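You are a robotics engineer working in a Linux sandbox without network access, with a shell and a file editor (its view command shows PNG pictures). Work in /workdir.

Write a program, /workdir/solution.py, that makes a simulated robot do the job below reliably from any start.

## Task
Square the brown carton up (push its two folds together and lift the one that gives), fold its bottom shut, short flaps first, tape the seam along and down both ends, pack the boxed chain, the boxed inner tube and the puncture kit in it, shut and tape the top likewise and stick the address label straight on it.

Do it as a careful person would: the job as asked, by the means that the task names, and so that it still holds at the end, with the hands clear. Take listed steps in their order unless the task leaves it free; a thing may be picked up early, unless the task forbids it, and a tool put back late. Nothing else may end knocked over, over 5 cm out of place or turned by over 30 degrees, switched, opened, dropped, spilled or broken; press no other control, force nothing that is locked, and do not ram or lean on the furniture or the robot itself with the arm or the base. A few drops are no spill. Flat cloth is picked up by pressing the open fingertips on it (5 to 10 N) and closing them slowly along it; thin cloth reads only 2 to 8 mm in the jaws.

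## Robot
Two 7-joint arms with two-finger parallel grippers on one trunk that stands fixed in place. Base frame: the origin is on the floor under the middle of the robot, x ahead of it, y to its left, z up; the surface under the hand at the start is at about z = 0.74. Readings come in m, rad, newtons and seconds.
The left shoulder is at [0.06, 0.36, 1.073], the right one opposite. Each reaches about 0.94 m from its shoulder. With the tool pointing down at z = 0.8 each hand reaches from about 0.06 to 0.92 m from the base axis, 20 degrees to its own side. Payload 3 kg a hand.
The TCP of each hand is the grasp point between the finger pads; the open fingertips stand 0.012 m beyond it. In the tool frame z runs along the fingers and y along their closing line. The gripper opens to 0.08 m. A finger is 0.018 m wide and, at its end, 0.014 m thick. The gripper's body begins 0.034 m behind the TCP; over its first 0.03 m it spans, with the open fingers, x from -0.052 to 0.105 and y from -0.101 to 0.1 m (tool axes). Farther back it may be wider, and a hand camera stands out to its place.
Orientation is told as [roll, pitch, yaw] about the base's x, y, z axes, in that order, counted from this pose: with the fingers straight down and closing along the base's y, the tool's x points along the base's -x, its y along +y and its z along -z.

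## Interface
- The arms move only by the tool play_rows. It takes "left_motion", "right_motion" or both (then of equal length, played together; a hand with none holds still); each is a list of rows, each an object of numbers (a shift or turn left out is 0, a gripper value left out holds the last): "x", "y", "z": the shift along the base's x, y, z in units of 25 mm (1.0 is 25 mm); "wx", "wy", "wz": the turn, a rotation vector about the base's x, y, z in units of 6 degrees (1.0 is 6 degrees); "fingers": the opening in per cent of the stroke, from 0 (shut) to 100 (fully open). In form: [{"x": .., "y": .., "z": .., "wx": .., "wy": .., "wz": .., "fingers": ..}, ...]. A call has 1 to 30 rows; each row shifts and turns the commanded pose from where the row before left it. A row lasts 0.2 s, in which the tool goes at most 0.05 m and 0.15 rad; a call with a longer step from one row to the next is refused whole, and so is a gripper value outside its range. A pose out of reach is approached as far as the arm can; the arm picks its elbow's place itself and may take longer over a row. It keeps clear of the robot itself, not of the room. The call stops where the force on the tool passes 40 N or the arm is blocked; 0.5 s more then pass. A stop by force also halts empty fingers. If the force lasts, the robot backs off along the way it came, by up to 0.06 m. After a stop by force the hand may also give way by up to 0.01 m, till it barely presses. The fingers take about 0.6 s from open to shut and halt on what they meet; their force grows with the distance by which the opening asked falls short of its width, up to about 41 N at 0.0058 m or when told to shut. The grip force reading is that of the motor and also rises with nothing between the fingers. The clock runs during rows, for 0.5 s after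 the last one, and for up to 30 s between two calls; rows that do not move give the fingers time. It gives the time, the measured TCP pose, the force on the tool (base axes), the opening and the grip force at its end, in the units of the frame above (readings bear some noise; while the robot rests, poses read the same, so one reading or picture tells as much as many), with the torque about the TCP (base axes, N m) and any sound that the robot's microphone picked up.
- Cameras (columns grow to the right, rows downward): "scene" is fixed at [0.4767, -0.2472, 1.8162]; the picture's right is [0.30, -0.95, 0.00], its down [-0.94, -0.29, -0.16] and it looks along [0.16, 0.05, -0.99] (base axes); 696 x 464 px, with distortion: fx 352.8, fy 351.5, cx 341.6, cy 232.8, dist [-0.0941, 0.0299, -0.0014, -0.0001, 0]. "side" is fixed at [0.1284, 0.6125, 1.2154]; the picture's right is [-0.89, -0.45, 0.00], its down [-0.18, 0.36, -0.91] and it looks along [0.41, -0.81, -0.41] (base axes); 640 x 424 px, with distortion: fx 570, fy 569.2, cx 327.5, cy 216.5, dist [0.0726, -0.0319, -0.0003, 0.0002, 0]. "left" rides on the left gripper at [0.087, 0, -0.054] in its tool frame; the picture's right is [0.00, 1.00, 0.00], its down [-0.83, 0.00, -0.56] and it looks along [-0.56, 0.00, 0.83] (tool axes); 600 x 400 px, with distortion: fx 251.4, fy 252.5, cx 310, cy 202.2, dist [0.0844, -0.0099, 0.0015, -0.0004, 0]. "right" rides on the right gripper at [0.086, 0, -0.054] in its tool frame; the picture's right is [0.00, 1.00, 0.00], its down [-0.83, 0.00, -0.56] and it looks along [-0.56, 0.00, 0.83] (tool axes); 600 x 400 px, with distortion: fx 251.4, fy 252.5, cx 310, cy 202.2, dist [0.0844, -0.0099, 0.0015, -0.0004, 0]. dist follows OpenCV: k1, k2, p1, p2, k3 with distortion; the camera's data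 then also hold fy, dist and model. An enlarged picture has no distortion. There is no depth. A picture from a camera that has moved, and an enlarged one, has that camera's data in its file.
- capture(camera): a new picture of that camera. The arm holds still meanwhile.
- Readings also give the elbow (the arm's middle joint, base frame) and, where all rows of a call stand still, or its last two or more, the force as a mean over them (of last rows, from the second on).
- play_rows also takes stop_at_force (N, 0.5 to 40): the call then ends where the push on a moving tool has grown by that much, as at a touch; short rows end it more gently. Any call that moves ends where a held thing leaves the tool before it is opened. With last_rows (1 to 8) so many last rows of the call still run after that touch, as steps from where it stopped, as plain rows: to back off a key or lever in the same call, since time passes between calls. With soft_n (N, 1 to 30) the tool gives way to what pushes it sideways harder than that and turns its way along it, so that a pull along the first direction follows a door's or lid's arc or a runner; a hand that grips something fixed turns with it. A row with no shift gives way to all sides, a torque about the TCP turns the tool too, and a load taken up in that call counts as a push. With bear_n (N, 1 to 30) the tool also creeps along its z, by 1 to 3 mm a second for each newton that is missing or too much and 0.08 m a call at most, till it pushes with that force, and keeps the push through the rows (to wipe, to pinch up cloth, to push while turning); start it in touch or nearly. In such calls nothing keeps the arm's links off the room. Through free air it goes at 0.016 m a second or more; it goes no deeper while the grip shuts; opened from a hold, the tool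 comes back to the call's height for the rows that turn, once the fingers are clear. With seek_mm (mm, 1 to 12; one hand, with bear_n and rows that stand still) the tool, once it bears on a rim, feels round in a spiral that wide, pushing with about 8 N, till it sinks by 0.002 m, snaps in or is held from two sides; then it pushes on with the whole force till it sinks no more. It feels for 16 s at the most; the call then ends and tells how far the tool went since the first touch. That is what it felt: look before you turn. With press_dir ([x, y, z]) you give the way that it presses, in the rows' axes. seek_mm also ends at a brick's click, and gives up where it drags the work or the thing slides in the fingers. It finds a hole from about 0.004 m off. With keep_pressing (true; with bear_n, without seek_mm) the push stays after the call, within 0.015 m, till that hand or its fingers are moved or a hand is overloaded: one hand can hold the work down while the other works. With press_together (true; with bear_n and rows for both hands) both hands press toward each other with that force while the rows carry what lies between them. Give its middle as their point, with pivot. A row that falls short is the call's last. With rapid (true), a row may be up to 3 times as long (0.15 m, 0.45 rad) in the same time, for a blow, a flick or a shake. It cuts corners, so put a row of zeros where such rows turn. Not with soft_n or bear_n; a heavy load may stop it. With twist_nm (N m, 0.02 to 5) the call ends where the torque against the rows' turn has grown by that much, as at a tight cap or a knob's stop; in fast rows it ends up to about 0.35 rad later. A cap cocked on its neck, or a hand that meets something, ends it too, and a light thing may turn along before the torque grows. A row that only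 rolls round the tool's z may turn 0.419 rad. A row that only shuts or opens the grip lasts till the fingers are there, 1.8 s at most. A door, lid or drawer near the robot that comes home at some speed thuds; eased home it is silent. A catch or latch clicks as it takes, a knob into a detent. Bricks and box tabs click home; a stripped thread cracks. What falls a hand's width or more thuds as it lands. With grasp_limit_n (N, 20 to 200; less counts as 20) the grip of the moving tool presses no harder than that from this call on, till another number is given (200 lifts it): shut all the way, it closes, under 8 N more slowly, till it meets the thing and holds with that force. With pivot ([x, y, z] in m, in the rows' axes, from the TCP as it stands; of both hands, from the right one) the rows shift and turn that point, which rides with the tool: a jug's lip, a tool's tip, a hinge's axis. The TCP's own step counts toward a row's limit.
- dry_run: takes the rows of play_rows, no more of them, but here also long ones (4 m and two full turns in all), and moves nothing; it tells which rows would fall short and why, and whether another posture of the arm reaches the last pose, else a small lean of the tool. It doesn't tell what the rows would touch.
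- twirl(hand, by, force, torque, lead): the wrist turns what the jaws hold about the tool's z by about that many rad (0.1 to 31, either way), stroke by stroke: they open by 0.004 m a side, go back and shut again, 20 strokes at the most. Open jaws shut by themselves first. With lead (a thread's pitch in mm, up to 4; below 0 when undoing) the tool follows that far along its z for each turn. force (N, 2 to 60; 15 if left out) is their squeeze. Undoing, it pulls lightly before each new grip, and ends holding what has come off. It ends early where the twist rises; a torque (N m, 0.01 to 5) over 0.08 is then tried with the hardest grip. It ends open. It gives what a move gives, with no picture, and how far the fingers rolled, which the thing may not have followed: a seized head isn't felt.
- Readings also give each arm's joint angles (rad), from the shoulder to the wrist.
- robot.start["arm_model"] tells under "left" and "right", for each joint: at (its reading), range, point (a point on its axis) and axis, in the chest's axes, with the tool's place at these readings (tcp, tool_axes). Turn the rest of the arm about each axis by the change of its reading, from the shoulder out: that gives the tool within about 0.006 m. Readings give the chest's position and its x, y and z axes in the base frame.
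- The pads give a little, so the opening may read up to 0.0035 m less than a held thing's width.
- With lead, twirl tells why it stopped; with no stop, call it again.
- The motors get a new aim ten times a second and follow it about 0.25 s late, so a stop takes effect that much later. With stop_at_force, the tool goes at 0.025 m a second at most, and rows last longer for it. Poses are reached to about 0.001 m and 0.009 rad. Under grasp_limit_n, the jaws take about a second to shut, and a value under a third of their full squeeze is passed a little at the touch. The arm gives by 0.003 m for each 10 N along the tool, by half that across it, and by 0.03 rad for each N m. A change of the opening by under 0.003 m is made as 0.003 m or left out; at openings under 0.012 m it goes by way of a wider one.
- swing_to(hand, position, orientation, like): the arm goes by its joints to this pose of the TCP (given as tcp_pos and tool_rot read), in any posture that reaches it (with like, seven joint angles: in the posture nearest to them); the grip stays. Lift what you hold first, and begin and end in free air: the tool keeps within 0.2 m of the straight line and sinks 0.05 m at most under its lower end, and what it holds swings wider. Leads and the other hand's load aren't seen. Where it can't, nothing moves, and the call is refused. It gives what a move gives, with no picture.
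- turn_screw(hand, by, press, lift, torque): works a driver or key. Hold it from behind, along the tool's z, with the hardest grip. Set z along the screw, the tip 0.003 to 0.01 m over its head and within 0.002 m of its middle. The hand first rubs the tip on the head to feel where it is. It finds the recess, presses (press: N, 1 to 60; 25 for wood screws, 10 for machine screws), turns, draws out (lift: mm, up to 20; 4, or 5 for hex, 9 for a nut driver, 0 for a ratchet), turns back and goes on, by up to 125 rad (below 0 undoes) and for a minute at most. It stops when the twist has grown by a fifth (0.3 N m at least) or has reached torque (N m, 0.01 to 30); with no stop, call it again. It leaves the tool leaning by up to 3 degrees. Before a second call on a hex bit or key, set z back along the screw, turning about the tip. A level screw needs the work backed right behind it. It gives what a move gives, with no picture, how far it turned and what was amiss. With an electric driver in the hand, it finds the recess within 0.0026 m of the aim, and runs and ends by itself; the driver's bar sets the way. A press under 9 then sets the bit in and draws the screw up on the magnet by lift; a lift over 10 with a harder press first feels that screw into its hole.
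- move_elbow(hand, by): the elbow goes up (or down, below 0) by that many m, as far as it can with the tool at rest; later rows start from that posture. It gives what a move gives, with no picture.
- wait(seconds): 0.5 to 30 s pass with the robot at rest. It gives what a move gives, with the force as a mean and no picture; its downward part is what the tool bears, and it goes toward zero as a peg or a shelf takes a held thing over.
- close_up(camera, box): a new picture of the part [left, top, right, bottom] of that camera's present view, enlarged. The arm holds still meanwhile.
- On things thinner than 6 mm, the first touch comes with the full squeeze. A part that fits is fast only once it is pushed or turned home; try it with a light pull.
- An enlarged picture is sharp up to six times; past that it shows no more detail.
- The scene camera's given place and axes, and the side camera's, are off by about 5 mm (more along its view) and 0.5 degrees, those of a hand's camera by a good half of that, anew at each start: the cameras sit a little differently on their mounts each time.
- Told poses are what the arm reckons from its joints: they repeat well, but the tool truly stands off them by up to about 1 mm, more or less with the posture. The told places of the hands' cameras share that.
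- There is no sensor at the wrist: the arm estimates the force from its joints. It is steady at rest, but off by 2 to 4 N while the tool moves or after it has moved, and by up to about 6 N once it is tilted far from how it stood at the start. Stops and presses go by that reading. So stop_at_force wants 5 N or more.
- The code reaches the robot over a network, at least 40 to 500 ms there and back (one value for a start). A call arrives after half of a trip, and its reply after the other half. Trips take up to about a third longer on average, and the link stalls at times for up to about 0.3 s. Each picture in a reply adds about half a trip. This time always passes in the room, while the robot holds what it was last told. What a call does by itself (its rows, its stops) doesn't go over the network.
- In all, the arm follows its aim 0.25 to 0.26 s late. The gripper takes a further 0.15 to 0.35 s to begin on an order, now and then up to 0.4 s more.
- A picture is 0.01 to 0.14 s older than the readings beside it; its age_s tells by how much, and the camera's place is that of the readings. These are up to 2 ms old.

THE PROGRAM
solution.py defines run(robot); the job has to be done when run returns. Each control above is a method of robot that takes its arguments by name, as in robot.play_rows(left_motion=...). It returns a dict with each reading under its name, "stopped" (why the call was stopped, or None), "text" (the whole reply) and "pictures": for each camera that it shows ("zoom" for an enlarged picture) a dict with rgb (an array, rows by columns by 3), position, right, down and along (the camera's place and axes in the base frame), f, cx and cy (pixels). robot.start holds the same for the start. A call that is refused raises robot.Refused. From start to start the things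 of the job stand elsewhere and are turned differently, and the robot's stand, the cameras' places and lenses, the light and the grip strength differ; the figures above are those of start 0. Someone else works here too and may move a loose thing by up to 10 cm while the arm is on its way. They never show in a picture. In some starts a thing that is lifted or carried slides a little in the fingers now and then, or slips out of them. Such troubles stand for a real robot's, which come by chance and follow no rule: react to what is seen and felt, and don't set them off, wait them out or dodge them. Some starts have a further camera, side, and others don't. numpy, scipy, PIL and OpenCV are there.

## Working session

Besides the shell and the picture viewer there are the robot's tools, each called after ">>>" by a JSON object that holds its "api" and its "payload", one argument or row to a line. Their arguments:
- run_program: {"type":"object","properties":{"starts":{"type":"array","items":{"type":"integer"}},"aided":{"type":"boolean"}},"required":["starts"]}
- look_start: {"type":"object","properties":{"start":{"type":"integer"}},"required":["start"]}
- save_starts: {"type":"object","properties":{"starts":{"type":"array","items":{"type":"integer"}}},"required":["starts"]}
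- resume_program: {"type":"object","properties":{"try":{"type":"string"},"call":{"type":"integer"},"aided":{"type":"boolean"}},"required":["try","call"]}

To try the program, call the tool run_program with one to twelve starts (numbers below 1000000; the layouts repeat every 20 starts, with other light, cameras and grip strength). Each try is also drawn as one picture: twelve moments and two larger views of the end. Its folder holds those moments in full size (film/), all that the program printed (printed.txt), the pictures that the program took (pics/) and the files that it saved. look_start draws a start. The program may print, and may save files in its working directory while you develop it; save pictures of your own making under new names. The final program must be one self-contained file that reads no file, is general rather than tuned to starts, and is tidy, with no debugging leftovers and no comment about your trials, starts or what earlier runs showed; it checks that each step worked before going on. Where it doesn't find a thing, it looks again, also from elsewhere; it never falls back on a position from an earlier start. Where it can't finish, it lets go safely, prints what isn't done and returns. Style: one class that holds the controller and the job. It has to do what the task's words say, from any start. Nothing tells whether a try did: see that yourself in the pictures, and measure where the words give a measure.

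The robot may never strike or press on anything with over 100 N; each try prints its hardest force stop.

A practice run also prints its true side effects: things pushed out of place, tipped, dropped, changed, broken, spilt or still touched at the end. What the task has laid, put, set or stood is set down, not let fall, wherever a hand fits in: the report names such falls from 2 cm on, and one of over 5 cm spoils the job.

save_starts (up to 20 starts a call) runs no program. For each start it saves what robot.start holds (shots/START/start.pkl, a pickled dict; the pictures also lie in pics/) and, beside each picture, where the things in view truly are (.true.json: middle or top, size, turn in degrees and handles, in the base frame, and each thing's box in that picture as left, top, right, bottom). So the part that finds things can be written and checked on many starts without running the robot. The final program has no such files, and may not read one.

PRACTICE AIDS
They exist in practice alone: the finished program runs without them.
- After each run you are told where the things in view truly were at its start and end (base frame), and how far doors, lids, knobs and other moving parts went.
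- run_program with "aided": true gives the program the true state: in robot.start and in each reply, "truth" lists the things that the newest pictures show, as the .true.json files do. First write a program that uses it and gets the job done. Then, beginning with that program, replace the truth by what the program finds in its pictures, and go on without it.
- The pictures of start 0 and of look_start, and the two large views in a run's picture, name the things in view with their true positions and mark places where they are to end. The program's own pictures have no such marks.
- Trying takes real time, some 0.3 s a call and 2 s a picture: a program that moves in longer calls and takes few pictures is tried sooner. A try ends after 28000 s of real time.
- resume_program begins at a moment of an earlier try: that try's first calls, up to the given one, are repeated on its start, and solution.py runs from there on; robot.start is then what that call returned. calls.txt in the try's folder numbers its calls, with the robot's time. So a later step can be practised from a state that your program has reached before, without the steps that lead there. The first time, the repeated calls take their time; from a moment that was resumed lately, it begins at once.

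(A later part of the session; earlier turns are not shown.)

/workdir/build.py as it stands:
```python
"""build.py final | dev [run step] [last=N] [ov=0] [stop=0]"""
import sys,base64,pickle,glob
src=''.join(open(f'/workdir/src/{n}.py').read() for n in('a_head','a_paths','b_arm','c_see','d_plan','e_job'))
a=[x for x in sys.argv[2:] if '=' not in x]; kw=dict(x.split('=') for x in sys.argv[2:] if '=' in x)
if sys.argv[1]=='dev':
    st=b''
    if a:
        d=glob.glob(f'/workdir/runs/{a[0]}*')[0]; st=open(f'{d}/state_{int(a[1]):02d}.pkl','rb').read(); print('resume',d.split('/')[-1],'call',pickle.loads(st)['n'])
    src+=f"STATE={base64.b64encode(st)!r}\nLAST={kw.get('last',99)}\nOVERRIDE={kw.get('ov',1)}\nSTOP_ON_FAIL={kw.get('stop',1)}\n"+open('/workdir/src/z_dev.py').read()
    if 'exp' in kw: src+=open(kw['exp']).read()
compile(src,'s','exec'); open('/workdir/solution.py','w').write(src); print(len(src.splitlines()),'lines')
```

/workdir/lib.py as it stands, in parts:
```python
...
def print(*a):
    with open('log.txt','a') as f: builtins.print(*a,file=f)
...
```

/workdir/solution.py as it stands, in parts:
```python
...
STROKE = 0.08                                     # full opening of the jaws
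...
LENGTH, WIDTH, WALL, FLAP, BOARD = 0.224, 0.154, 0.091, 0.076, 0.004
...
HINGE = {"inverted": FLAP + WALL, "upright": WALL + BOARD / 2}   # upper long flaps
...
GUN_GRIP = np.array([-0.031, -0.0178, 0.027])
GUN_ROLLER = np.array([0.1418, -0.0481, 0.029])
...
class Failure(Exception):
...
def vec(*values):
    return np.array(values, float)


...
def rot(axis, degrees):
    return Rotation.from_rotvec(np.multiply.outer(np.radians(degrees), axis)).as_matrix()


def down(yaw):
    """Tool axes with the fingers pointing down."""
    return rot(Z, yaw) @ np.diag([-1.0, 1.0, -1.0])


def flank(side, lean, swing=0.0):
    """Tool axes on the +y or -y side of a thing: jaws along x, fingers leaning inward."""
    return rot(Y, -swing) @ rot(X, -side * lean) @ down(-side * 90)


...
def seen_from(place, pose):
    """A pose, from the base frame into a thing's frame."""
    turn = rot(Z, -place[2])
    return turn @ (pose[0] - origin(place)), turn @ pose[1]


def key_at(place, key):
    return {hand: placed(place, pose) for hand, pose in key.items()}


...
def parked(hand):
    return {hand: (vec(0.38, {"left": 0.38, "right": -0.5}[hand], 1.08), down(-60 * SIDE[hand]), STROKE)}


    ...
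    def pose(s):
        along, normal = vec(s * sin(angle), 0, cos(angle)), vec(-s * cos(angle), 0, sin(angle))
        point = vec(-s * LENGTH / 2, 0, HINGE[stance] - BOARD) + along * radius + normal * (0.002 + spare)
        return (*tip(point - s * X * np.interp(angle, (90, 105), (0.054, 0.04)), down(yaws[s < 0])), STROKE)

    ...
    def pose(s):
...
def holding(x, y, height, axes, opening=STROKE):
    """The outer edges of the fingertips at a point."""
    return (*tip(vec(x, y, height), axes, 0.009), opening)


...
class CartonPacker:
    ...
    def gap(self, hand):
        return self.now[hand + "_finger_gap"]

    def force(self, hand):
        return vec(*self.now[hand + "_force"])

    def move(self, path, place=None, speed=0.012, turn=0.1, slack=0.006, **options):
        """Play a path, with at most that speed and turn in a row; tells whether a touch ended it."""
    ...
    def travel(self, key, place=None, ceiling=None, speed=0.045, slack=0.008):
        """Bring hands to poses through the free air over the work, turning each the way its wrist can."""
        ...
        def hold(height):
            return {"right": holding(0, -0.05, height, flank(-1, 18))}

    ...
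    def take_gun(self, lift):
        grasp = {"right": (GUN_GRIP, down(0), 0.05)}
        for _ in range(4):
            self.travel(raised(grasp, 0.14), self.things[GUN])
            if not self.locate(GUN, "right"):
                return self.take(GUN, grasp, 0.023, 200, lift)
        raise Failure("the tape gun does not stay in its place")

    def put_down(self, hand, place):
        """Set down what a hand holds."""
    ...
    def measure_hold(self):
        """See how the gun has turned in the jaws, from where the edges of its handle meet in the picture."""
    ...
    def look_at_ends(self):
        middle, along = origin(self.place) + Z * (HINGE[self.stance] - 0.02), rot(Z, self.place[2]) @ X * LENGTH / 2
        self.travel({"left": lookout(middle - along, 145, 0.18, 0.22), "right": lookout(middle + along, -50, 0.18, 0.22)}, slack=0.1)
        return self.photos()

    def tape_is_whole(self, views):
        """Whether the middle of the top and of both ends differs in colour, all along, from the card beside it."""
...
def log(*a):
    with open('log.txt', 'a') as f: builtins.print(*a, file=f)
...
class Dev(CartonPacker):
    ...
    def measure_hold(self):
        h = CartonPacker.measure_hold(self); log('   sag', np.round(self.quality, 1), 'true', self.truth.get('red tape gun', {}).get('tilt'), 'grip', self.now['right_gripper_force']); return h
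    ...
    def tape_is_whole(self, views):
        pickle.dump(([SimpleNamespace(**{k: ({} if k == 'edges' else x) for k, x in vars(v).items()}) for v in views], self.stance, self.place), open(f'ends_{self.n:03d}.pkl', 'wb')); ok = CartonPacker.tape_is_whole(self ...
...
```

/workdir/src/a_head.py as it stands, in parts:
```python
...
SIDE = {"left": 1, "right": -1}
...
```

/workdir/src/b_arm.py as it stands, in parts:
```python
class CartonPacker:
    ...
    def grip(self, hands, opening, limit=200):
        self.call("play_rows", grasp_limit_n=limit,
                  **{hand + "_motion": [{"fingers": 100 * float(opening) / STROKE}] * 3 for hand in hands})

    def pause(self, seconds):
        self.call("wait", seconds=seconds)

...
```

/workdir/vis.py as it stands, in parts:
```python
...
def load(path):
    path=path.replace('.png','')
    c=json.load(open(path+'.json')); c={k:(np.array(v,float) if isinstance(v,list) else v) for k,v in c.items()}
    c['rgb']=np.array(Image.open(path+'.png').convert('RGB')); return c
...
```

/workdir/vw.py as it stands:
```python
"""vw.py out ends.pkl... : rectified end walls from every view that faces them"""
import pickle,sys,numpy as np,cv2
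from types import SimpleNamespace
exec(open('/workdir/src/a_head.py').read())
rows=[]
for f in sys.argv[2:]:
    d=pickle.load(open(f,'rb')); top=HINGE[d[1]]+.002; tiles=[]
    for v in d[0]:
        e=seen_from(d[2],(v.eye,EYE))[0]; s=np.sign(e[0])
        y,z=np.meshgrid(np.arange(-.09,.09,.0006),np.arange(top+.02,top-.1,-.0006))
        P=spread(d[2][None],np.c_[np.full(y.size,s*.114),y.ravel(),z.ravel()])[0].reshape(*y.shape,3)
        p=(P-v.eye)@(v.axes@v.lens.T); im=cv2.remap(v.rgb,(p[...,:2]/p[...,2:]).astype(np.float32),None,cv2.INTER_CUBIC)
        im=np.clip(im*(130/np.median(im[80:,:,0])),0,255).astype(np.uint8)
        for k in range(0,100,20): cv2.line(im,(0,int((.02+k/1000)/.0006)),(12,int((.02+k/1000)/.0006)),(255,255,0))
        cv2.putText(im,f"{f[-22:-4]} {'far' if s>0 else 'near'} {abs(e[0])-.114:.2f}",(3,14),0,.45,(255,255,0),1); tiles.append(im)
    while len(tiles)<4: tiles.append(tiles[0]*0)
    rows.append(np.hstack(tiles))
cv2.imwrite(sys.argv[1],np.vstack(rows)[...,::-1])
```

```bash
cd /workdir && grep -n -A12 "^def taping" runs/050_start14/solution.py | cut -c1-170; cat > exp_t2.py <<'EOF'

def gunlog(d, tag=''):
    r = d.now; T = {t['name']: t for t in r.get('truth') or []}; g = T.get('red tape gun'); top = HINGE[d.stance] + BOARD / 2
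    f = lambda pose: (lambda p, a: p + a @ d.hold.T @ (GUN_ROLLER - GUN_GRIP) - Z * top)(*seen_from(d.place, pose))
    s = f"cmd {np.round(f(d.aim['right']) * 1000, 1)} hand {np.round(f(d.pose('right')) * 1000, 1)}"
    if g:
        c = seen_from(d.place, (vec(*g['centre']), EYE))[0]; h = seen_from(d.place, (vec(*g['handles'][0]), EYE))[0]
        w = c - h; pit = np.degrees(np.arctan2(-w[0], -w[2])) + np.degrees(np.arctan2(0.0178, 0.0872))
        A = rot(Y, pit) @ np.column_stack([-Z, X, -Y]); ro = c + A @ vec(*GUN_ROLLER[:2], 0)
        s += f" true {np.round((ro - Z * top) * 1000).astype(int)} p{pit:.0f}"
    c = T.get('brown carton')
    log(d.n, tag, s, 'g', d.gap('right'), 'F', np.round(d.force('right') @ rot(Z, d.place[2]), 1)[::2], 'Ty', round(r['right_torque'][1], 2), 'L', np.round(d.force('left'))[::2], c and c['centre'][:2], ' '.join(l[7:] for l in r['text'].splitlines() if 'heard' in l))
def G(d, x, z, pitch):
    roller, axes = vec(x, 0, HINGE[d.stance] + BOARD / 2 + z), rot(Y, pitch) @ np.column_stack([-Z, X, -Y])
    return {"right": (roller + axes @ (GUN_GRIP - GUN_ROLLER), axes @ d.hold, None)}
def go(d, *st, speed=.005, tag=''):
    d.move([G(d, *s) for s in st], d.place, speed, .08); gunlog(d, tag)
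def bridge(d, height, opening): return {"left": holding(-0.06, 0, HINGE[d.stance] + BOARD / 2 + height, rot(Y, -30) @ down(0), opening)}
def steady(d, y, height): return {"left": holding(0, y, HINGE[d.stance] + BOARD / 2 + height, flank(1, 40))}
def begin(d):
    d.travel(key_at(d.place, bridge(d, 0.08, STROKE)) | parked("right"))
    d.move([bridge(d, 0.03, STROKE), bridge(d, -0.005, 0.062)], d.place, 0.008)
    d.take_gun(0.04); d.hold = down(0)
    d.travel(G(d, .148, .04, 0), d.place, HINGE[d.stance] + 0.02, 0.025); d.hold = d.measure_hold()
def swap(d):
    d.move([bridge(d, 0.03, None)], d.place, 0.01); position, axes, _ = bridge(d, 0.06, None)["left"]
    d.move([{"left": (position + vec(-0.03, 0.17, 0), axes, None)}, steady(d, 0.17, 0.05), steady(d, 0.06, 0.02)], d.place, 0.035, 0.14)
    d.move([steady(d, 0.06, -0.004)], d.place, 0.006)
def finish(d):
    go(d, (-.17, -.05, -30), (-.17, .04, -25), speed=.02)
    d.move([steady(d, 0.06, 0.03), steady(d, 0.2, 0.13)], d.place, 0.025); d.put_down("right", d.gun_home); d.angles[:4] = 90
    d.tape_is_whole(d.look_at_ends())
EOF
cp exp_t2.py e1.py; cat >> e1.py <<'EOF'
def experiment(d):
    begin(d); go(d, (.142, -.07, 0), speed=.02); go(d, (.130, -.07, 0))
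    for i, x in enumerate(np.arange(.124, .1135, -.0015)):
        go(d, (x, -.07 + i * .008, 0)); go(d, (x, -.062 + i * .008, 0), tag='up')
    go(d, (.1225, 0, 0), (.1235, .008, 0), (.119, .014, 0), (.106, .0145, 0), (.104, .008, 0)); go(d, (0, .008, 0), speed=.009)
    swap(d); go(d, *((x, 0.008, x * 58 / 0.108) for x in np.linspace(0, -0.108, 13)), speed=.012)
    go(d, (-0.113, 0.011, -58), (-0.124, 0.006, -58), (-0.128, -0.004, -58), (-0.125, -0.012, -58))
    for i, x in enumerate(np.arange(.1235, .1155, -.0015)):
        go(d, (-x, -.014 - i * .008, -58)); go(d, (-x, -.022 - i * .008, -58), tag='dn')
    for x, p in ((.12, -51), (.121, -44), (.123, -36), (.126, -30)): go(d, (-x, -.06, p))
    finish(d)
EOF
python3 build.py dev 051_start10 5 exp=e1.py
```

```text
420:def taping(top):
421-    """The gun's paths: beside the far end, up it, to the middle, on to the near end, down it, the cut, away."""
422-    def path(*stations):
423-        return [gun_at(x, top + z, pitch) for x, z, pitch in stations]
424-
425-    return SimpleNamespace(
426-        far_end=path((0.145, 0.04, 0), (0.14, -0.05, 0)),
427-        rise=path((0.120, -0.05, 0), (0.120, -0.003, 0), (0.119, 0.0025, 0), (0.116, 0.006, 0), (0.112, 0.007, 0)),
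428-        first_half=path((0, 0.007, 0)),
429-        second_half=path((-0.05, 0.008, -25), (-0.108, 0.008, -58)),
430-        descent=path((-0.113, 0.011, -58), (-0.124, 0.006, -58), (-0.128, -0.004, -58), (-0.125, -0.012, -58),
431-                     (-0.121, -0.014, -58), (-0.121, -0.055, -58)),
432-        cut=path((-0.123, -0.055, -45), (-0.126, -0.055, -35), (-0.129, -0.055, -25), (-0.17, -0.055, -25)),
resume 051_start10 call 101
1676 lines
```

>>> {"api": "resume_program", "payload": {
  "try": "051_start10",
  "call": 101,
  "aided": true
}}

```text
start 10: the program ran to its end; ended at 380 s after 65 calls; force stops 0; side effects: none; picture: runs/054_start10/film.png
truly, at the start (base frame, m): brown carton middle [0.633, -0.061, 0.742], turned -70.0 degrees; boxed chain middle [0.592, 0.245, 0.757], turned 1.0 degrees; brown carton inside top [0.596, -0.074, 0.819], turned -70.0 degrees; boxed inner tube middle [0.591, 0.325, 0.766], turned 1.0 degrees; puncture kit middle [0.594, 0.165, 0.756], turned 1.0 degrees; address label middle [0.797, -0.349, 0.815], turned -97.0 degrees; order tray middle [0.592, 0.245, 0.747], turned -89.0 degrees; brown carton back bottom flap middle [0.605, -0.23, 0.751], turned to 0.3 degrees (shut 90.0, open 0.0); brown carton right bottom flap middle [0.621, -0.262, 0.744], turned to -0.0 degrees (shut 90.0, open 0.0); brown carton back wall middle [0.684, -0.202, 0.751], turned to 178.0 degrees (shut 90.0, open 0.0); brown carton front bottom flap middle [0.554, -0.089, 0.742], turned to 0.0 degrees (shut 90.0, open 0.0); brown carton right wall middle [0.696, -0.235, 0.744], turned to 2.0 degrees (shut 90.0, open 0.0); brown carton left bottom flap middle [0.546, -0.055, 0.749], turned to 0.0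 degrees (shut 90.0, open 0.0); red tape gun middle [0.602, -0.485, 0.769], turned -102.0 degrees; brown carton left wall middle [0.621, -0.028, 0.749], turned to 2.0 degrees (shut 90.0, open 0.0); brown carton back top flap middle [0.763, -0.173, 0.751], turned to 0.0 degrees (shut 90.0, open 0.0)
truly, at the end (base frame, m): brown carton middle [0.623, 0.03, 0.861], turned 176.0 degrees; boxed chain middle [0.592, 0.245, 0.757], turned 1.0 degrees; brown carton inside top [0.618, -0.046, 0.901], turned 176.0 degrees; boxed inner tube middle [0.591, 0.325, 0.766], turned 1.0 degrees; puncture kit middle [0.594, 0.165, 0.756], turned 1.0 degrees; address label middle [0.797, -0.349, 0.815], turned -97.0 degrees; brown carton left bottom flap middle [0.688, -0.05, 0.903], turned to 90.0 degrees (shut 90.0, open 0.0); brown carton right bottom flap middle [0.541, -0.042, 0.903], turned to 90.7 degrees (shut 90.0, open 0.0); brown carton left wall middle [0.726, -0.054, 0.861], turned to 87.5 degrees (shut 90.0, open 0.0); brown carton right wall middle [0.503, -0.038, 0.861], turned to 87.5 degrees (shut 90.0, open 0.0); brown carton back bottom flap middle [0.609, -0.084, 0.907], turned to 90.1 degrees (shut 90.0, open 0.0); brown carton front bottom flap middle [0.621, -0.008, 0.907], turned to 90.3 degrees (shut 90.0, open 0.0); brown carton back wall middle [0.606, -0.122, 0.861], turned to 92.5 degrees (shut 90.0, open 0.0); brown carton left top flap middle [0.726, -0.054, 0.782], turned to 0.0 degrees (shut 90.0, open 0.0); brown carton right top flap middle [0.503, -0.038, 0.782], turned to -0.0 degrees (shut 90.0, open 0.0); brown carton back top flap middle [0.606, -0.122, 0.778], turned to 0.9 degrees (shut 90.0, open 0.0)
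truly, parts that move: brown carton back bottom flap turns from 90 (shut) to 0 (open) degrees: 0.3 at the start, 0.3 to 90.3 on the way, 90.1 at the end; brown carton right bottom flap turns from 90 (shut) to 0 (open) degrees: -0 at the start, -0 to 90.8 on the way, 90.7 at the end; brown carton back wall turns from 90 (shut) to 0 (open) degrees: 178 at the start, 92.5 to 178 on the way, 92.5 at the end; brown carton front bottom flap turns from 90 (shut) to 0 (open) degrees: 0 at the start, 0 to 90.3 on the way, 90.3 at the end; brown carton right wall turns from 90 (shut) to 0 (open) degrees: 2 at the start, 2 to 87.5 on the way, 87.5 at the end; brown carton left bottom flap turns from 90 (shut) to 0 (open) degrees: 0 at the start, 0 to 90 on the way, 90 at the end; brown carton left wall turns from 90 (shut) to 0 (open) degrees: 2 at the start, 2 to 87.5 on the way, 87.5 at the end; brown carton back top flap turns from 90 (shut) to 0 (open) degrees: 0 at the start, 0 to 0.9 on the way, 0.9 at the end
```

```bash
cd /workdir && grep -v "text call" runs/054_start10/log.txt | sed 's/  */ /g' | cut -c1-190; python3 vw.py v/a.png runs/054_start10/ends*.pkl
```

```text
 rec[107] tape gun (0.604,-0.544,-101.9) q0.55 err [ 1.4 -0.6 0.1]
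 sag [0.1 0.6] true 90 grip 20.8
115 cmd [142. 0. -70.] hand [143.2 -0.5 -68.9] true [140 -1 -67] p1 g 0.0221 F [-2.8 -5.1] Ty 0.1 L [ 0. 10.] [0.622, 0.03] 
116 cmd [130. -0. -70.] hand [130.8 -0.5 -68.5] true [128 -1 -67] p1 g 0.0221 F [-2.2 -4.9] Ty 0.07 L [-0. 10.] [0.622, 0.03] 
117 cmd [124. 0. -70.] hand [127.5 -0.9 -69.8] true [125 -1 -68] p1 g 0.0221 F [-0.4 -5.2] Ty -0.26 L [ 0. 10.] [0.622, 0.03] 
118 up cmd [124. 0. -62.] hand [127.3 -0.6 -61.1] true [126 -1 -60] p-0 g 0.0221 F [ 0.1 -4.9] Ty -0.46 L [-0. 10.] [0.622, 0.03] 
119 cmd [122.5 0. -62. ] hand [127.2 -0.7 -61. ] true [125 -1 -60] p-0 g 0.0221 F [-0.3 -5.2] Ty -0.55 L [-0. 10.] [0.622, 0.03] 
120 up cmd [122.5 0. -54. ] hand [126.8 -0.6 -54. ] true [125 -1 -53] p-0 g 0.0221 F [ 1.2 -5.4] Ty -0.61 L [-0. 10.] [0.622, 0.03] 
121 cmd [121. -0. -54.] hand [126. -0.7 -53.8] true [126 -1 -52] p-1 g 0.0221 F [ 2. -5.5] Ty -0.64 L [-0. 10.] [0.622, 0.03] 
122 up cmd [121. -0. -46.] hand [125.9 -0.7 -46.2] true [123 -1 -45] p-0 g 0.0221 F [ 0.7 -5.6] Ty -0.66 L [-0. 10.] [0.622, 0.03] 
123 cmd [119.5 -0. -46. ] hand [124.5 -0.8 -46.3] true [124 -2 -45] p-1 g 0.0221 F [ 1.4 -4.5] Ty -0.61 L [-0. 10.] [0.622, 0.03] 
124 up cmd [119.5 -0. -38. ] hand [123.9 -0.7 -38.4] true [124 -2 -37] p-1 g 0.0221 F [ 1.8 -4.7] Ty -0.6 L [-1. 10.] [0.622, 0.03] 
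125 cmd [118. 0. -38.] hand [123.3 -1.2 -37.6] true [124 -2 -37] p-1 g 0.0224 F [ 1.2 -5.8] Ty -0.57 L [-1. 10.] [0.622, 0.03] 
126 up cmd [118. 0. -30.] hand [123.1 -1. -29.9] true [124 -2 -30] p-1 g 0.0224 F [ 1.9 -5. ] Ty -0.52 L [-1. 10.] [0.622, 0.03] 
127 cmd [116.5 0. -30. ] hand [122.4 -1. -29.8] true [124 -2 -29] p-1 g 0.0224 F [ 1.2 -4.7] Ty -0.73 L [-0. 10.] [0.621, 0.03] rip
128 up cmd [116.5 0. -22. ] hand [121.7 -1. -21.6] true [124 -2 -21] p-1 g 0.0224 F [ 1.2 -6.1] Ty -0.75 L [-1. 10.] [0.621, 0.03] 
129 cmd [115. 0. -22.] hand [121.2 -1.1 -21.8] true [124 -2 -21] p-2 g 0.0224 F [ 2.6 -4.2] Ty -0.73 L [-1. 10.] [0.621, 0.03] 
130 up cmd [115. 0. -14.] hand [120.1 -1. -14.3] true [125 -1 -15] p-2 g 0.0227 F [ 2. -5.6] Ty -0.51 L [-1. 10.] [0.621, 0.03] 
131 cmd [104. 0. 8.] hand [105.3 -0. 11. ] true [102 0 12] p1 g 0.0221 F [-0.8 -0.6] Ty 0.02 L [-0. 9.] [0.621, 0.03] rip
132 cmd [0. 0. 8.] hand [ 1.9 -1. 10.9] true [-1 -2 12] p1 g 0.0221 F [-1.4 3.4] Ty 0.18 L [-0. 9.] [0.621, 0.03] rip, rip
136 cmd [-108. -0. 8.] hand [-105.2 -0.4 12.3] true [-106 -1 11] p-58 g 0.0221 F [-2.8 -1.3] Ty -0.61 L [-2. 7.] [0.621, 0.03] rip, rip, rip
137 cmd [-125. 0. -12.] hand [-125. -1.2 -12.2] true [-127 0 -15] p-56 g 0.0221 F [-4.5 -4.3] Ty 0.33 L [-2. 8.] [0.622, 0.03] 
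138 cmd [-123.5 -0. -14. ] hand [-124. -1. -14.7] true [-126 0 -18] p-56 g 0.0221 F [-5.2 -5.1] Ty 0.52 L [-0. 8.] [0.622, 0.03] 
139 dn cmd [-123.5 -0. -22. ] hand [-123.5 -0.7 -21.9] true [-126 0 -26] p-56 g 0.0221 F [-5.5 -4.9] Ty 0.41 L [-0. 8.] [0.622, 0.03] 
140 cmd [-122. -0. -22.] hand [-122.7 -1. -23.5] true [-127 0 -28] p-55 g 0.0221 F [-6.2 -3.8] Ty 0.55 L [-0. 7.] [0.622, 0.03] 
141 dn cmd [-122. -0. -30.] hand [-122.6 -1.5 -30.9] true [-126 -1 -34] p-55 g 0.0221 F [-5. -4.8] Ty 0.57 L [0. 8.] [0.622, 0.03] 
142 cmd [-120.5 0. -30. ] hand [-121.7 -1.1 -31.4] true [-126 -1 -36] p-55 g 0.0224 F [-4.9 -5.6] Ty 0.59 L [-0. 7.] [0.622, 0.03] 
143 dn cmd [-120.5 0. -38. ] hand [-121. -1.1 -38.9] true [-126 -1 -45] p-54 g 0.0224 F [-5.1 -4.8] Ty 0.41 L [0. 7.] [0.622, 0.03] 
144 cmd [-119. -0. -38.] hand [-119.7 -1.2 -38.6] true [-127 -1 -46] p-53 g 0.0227 F [-5.1 -5.6] Ty 0.63 L [0. 7.] [0.622, 0.03] 
145 dn cmd [-119. -0. -46.] hand [-119.5 -1.5 -46.3] true [-127 -1 -54] p-53 g 0.0227 F [-5.4 -4.7] Ty 0.49 L [0. 7.] [0.622, 0.03] 
146 cmd [-117.5 -0. -46. ] hand [-119.2 -0.9 -47.2] true [-125 -1 -55] p-54 g 0.0227 F [-5.6 -5.2] Ty 0.56 L [0. 7.] [0.622, 0.03] 
147 dn cmd [-117.5 -0. -54. ] hand [-118.4 -1.1 -54.5] true [-127 -1 -64] p-53 g 0.0227 F [-5.1 -4.5] Ty 0.52 L [0. 7.] [0.622, 0.03] 
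148 cmd [-116. 0. -54.] hand [-117.7 -1. -54.5] true [-126 -1 -65] p-52 g 0.023 F [-6.3 -5.2] Ty 0.63 L [0. 7.] [0.622, 0.03] 
149 dn cmd [-116. 0. -62.] hand [-116.9 -1.9 -62.5] true [-126 -1 -73] p-52 g 0.023 F [-6.2 -4.3] Ty 0.57 L [0. 7.] [0.623, 0.03] 
150 cmd [-120. -0. -60.] hand [-118.1 -1. -58.2] true [-128 0 -67] p-47 g 0.023 F [-2.5 -6.3] Ty 0.26 L [-0. 8.] [0.622, 0.03] 
151 cmd [-121. -0. -60.] hand [-119.4 -0.9 -59.2] true [-131 -1 -67] p-39 g 0.023 F [-2. -6.1] Ty 0.28 L [-1. 8.] [0.622, 0.03] 
152 cmd [-123. -0. -60.] hand [-123.6 -0.6 -58.6] true [-136 0 -64] p-31 g 0.023 F [-6.5 -2.9] Ty 0.23 L [1. 7.] [0.623, 0.03] 
153 cmd [-126. 0. -60.] hand [-127.3 -0.6 -57.6] true [-139 -1 -62] p-25 g 0.023 F [-9.4 -1.5] Ty 0.34 L [2. 6.] [0.624, 0.031] 
154 cmd [-170. 0. 40.] hand [-1.679e+02 -1.000e-01 4.130e+01] true [-173 0 39] p-23 g 0.0224 F [-2.4 -4.6] Ty 0.14 L [0. 7.] [0.623, 0.03] 
 tape False seam 0.38 [0.76 0.74 0.73 0.01 0.03 0.03]
END call 166 t380 real 129
```

View /workdir/v/a.png

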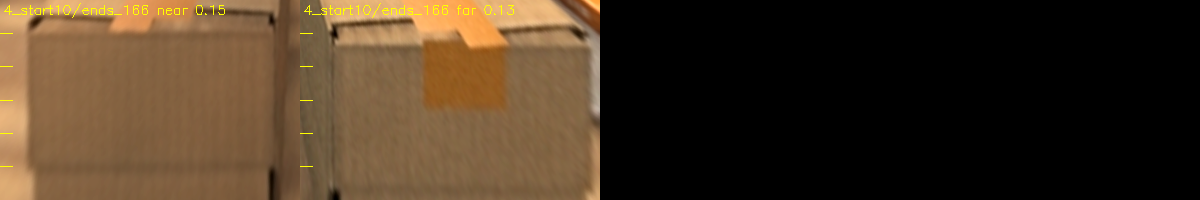

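```bash
cd /workdir
python3 - <<'EOF'
import pickle,glob
f=sorted(glob.glob('/workdir/shots/*/start.pkl')); print(len(f))
d=pickle.load(open(f[3],'rb')); print(list(d)); print(d.get('text','')[:300]); print(d['arm_model']['right']['range'])
EOF
grep -rhoi "grip[a-z_ ]*[:=]* *[0-9][0-9]\.[0-9]" runs/0[0-4]*/log.txt | sort | uniq -c | sort -rn | head; cat > e2.py <<'EOF'
def experiment(d):
    d.grip(SIDE, 0); d.pause(1); log('grip', d.now['left_gripper_force'], d.now['right_gripper_force'])
EOF
python3 build.py dev exp=e2.py
```

```text
20
['stopped', 'text', 'time', 'left_tcp_pos', 'left_tool_rot', 'left_force', 'left_torque', 'left_finger_gap', 'left_gripper_force', 'left_joint angles', 'left_elbow', 'right_tcp_pos', 'right_tool_rot', 'right_force', 'right_torque', 'right_finger_gap', 'right_gripper_force', 'right_joint angles', 'right_elbow', 'chest position', 'chest axes', 'pictures', 'arm_model']
time: 0.0
left_tcp_pos: [0.596, 0.2827, 0.995]
left_tool_rot: [0.0, 0.0, 0.0]
left_force: [0.0, 0.0, 0.0]
left_torque: [0.0, 0.0, 0.0]
left_finger_gap: 0.08
left_gripper_force: 0.1
left_joint angles: [0.082, 0.072, 0.063, 2.189, -0.007, 0.881, 0.148]
left_elbow: [0.164, 0.3459, 1.3819]
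right_tcp_pos
[[-2.86234, 2.86234], [-1.72788, 1.72788], [-2.86234, 2.86234], [0.10472, 3.03687], [-2.86234, 2.86234], [-0.57596, 3.12414], [-3.64774, 2.07694]]
      1 gripper_force: 41.7
1635 lines
```

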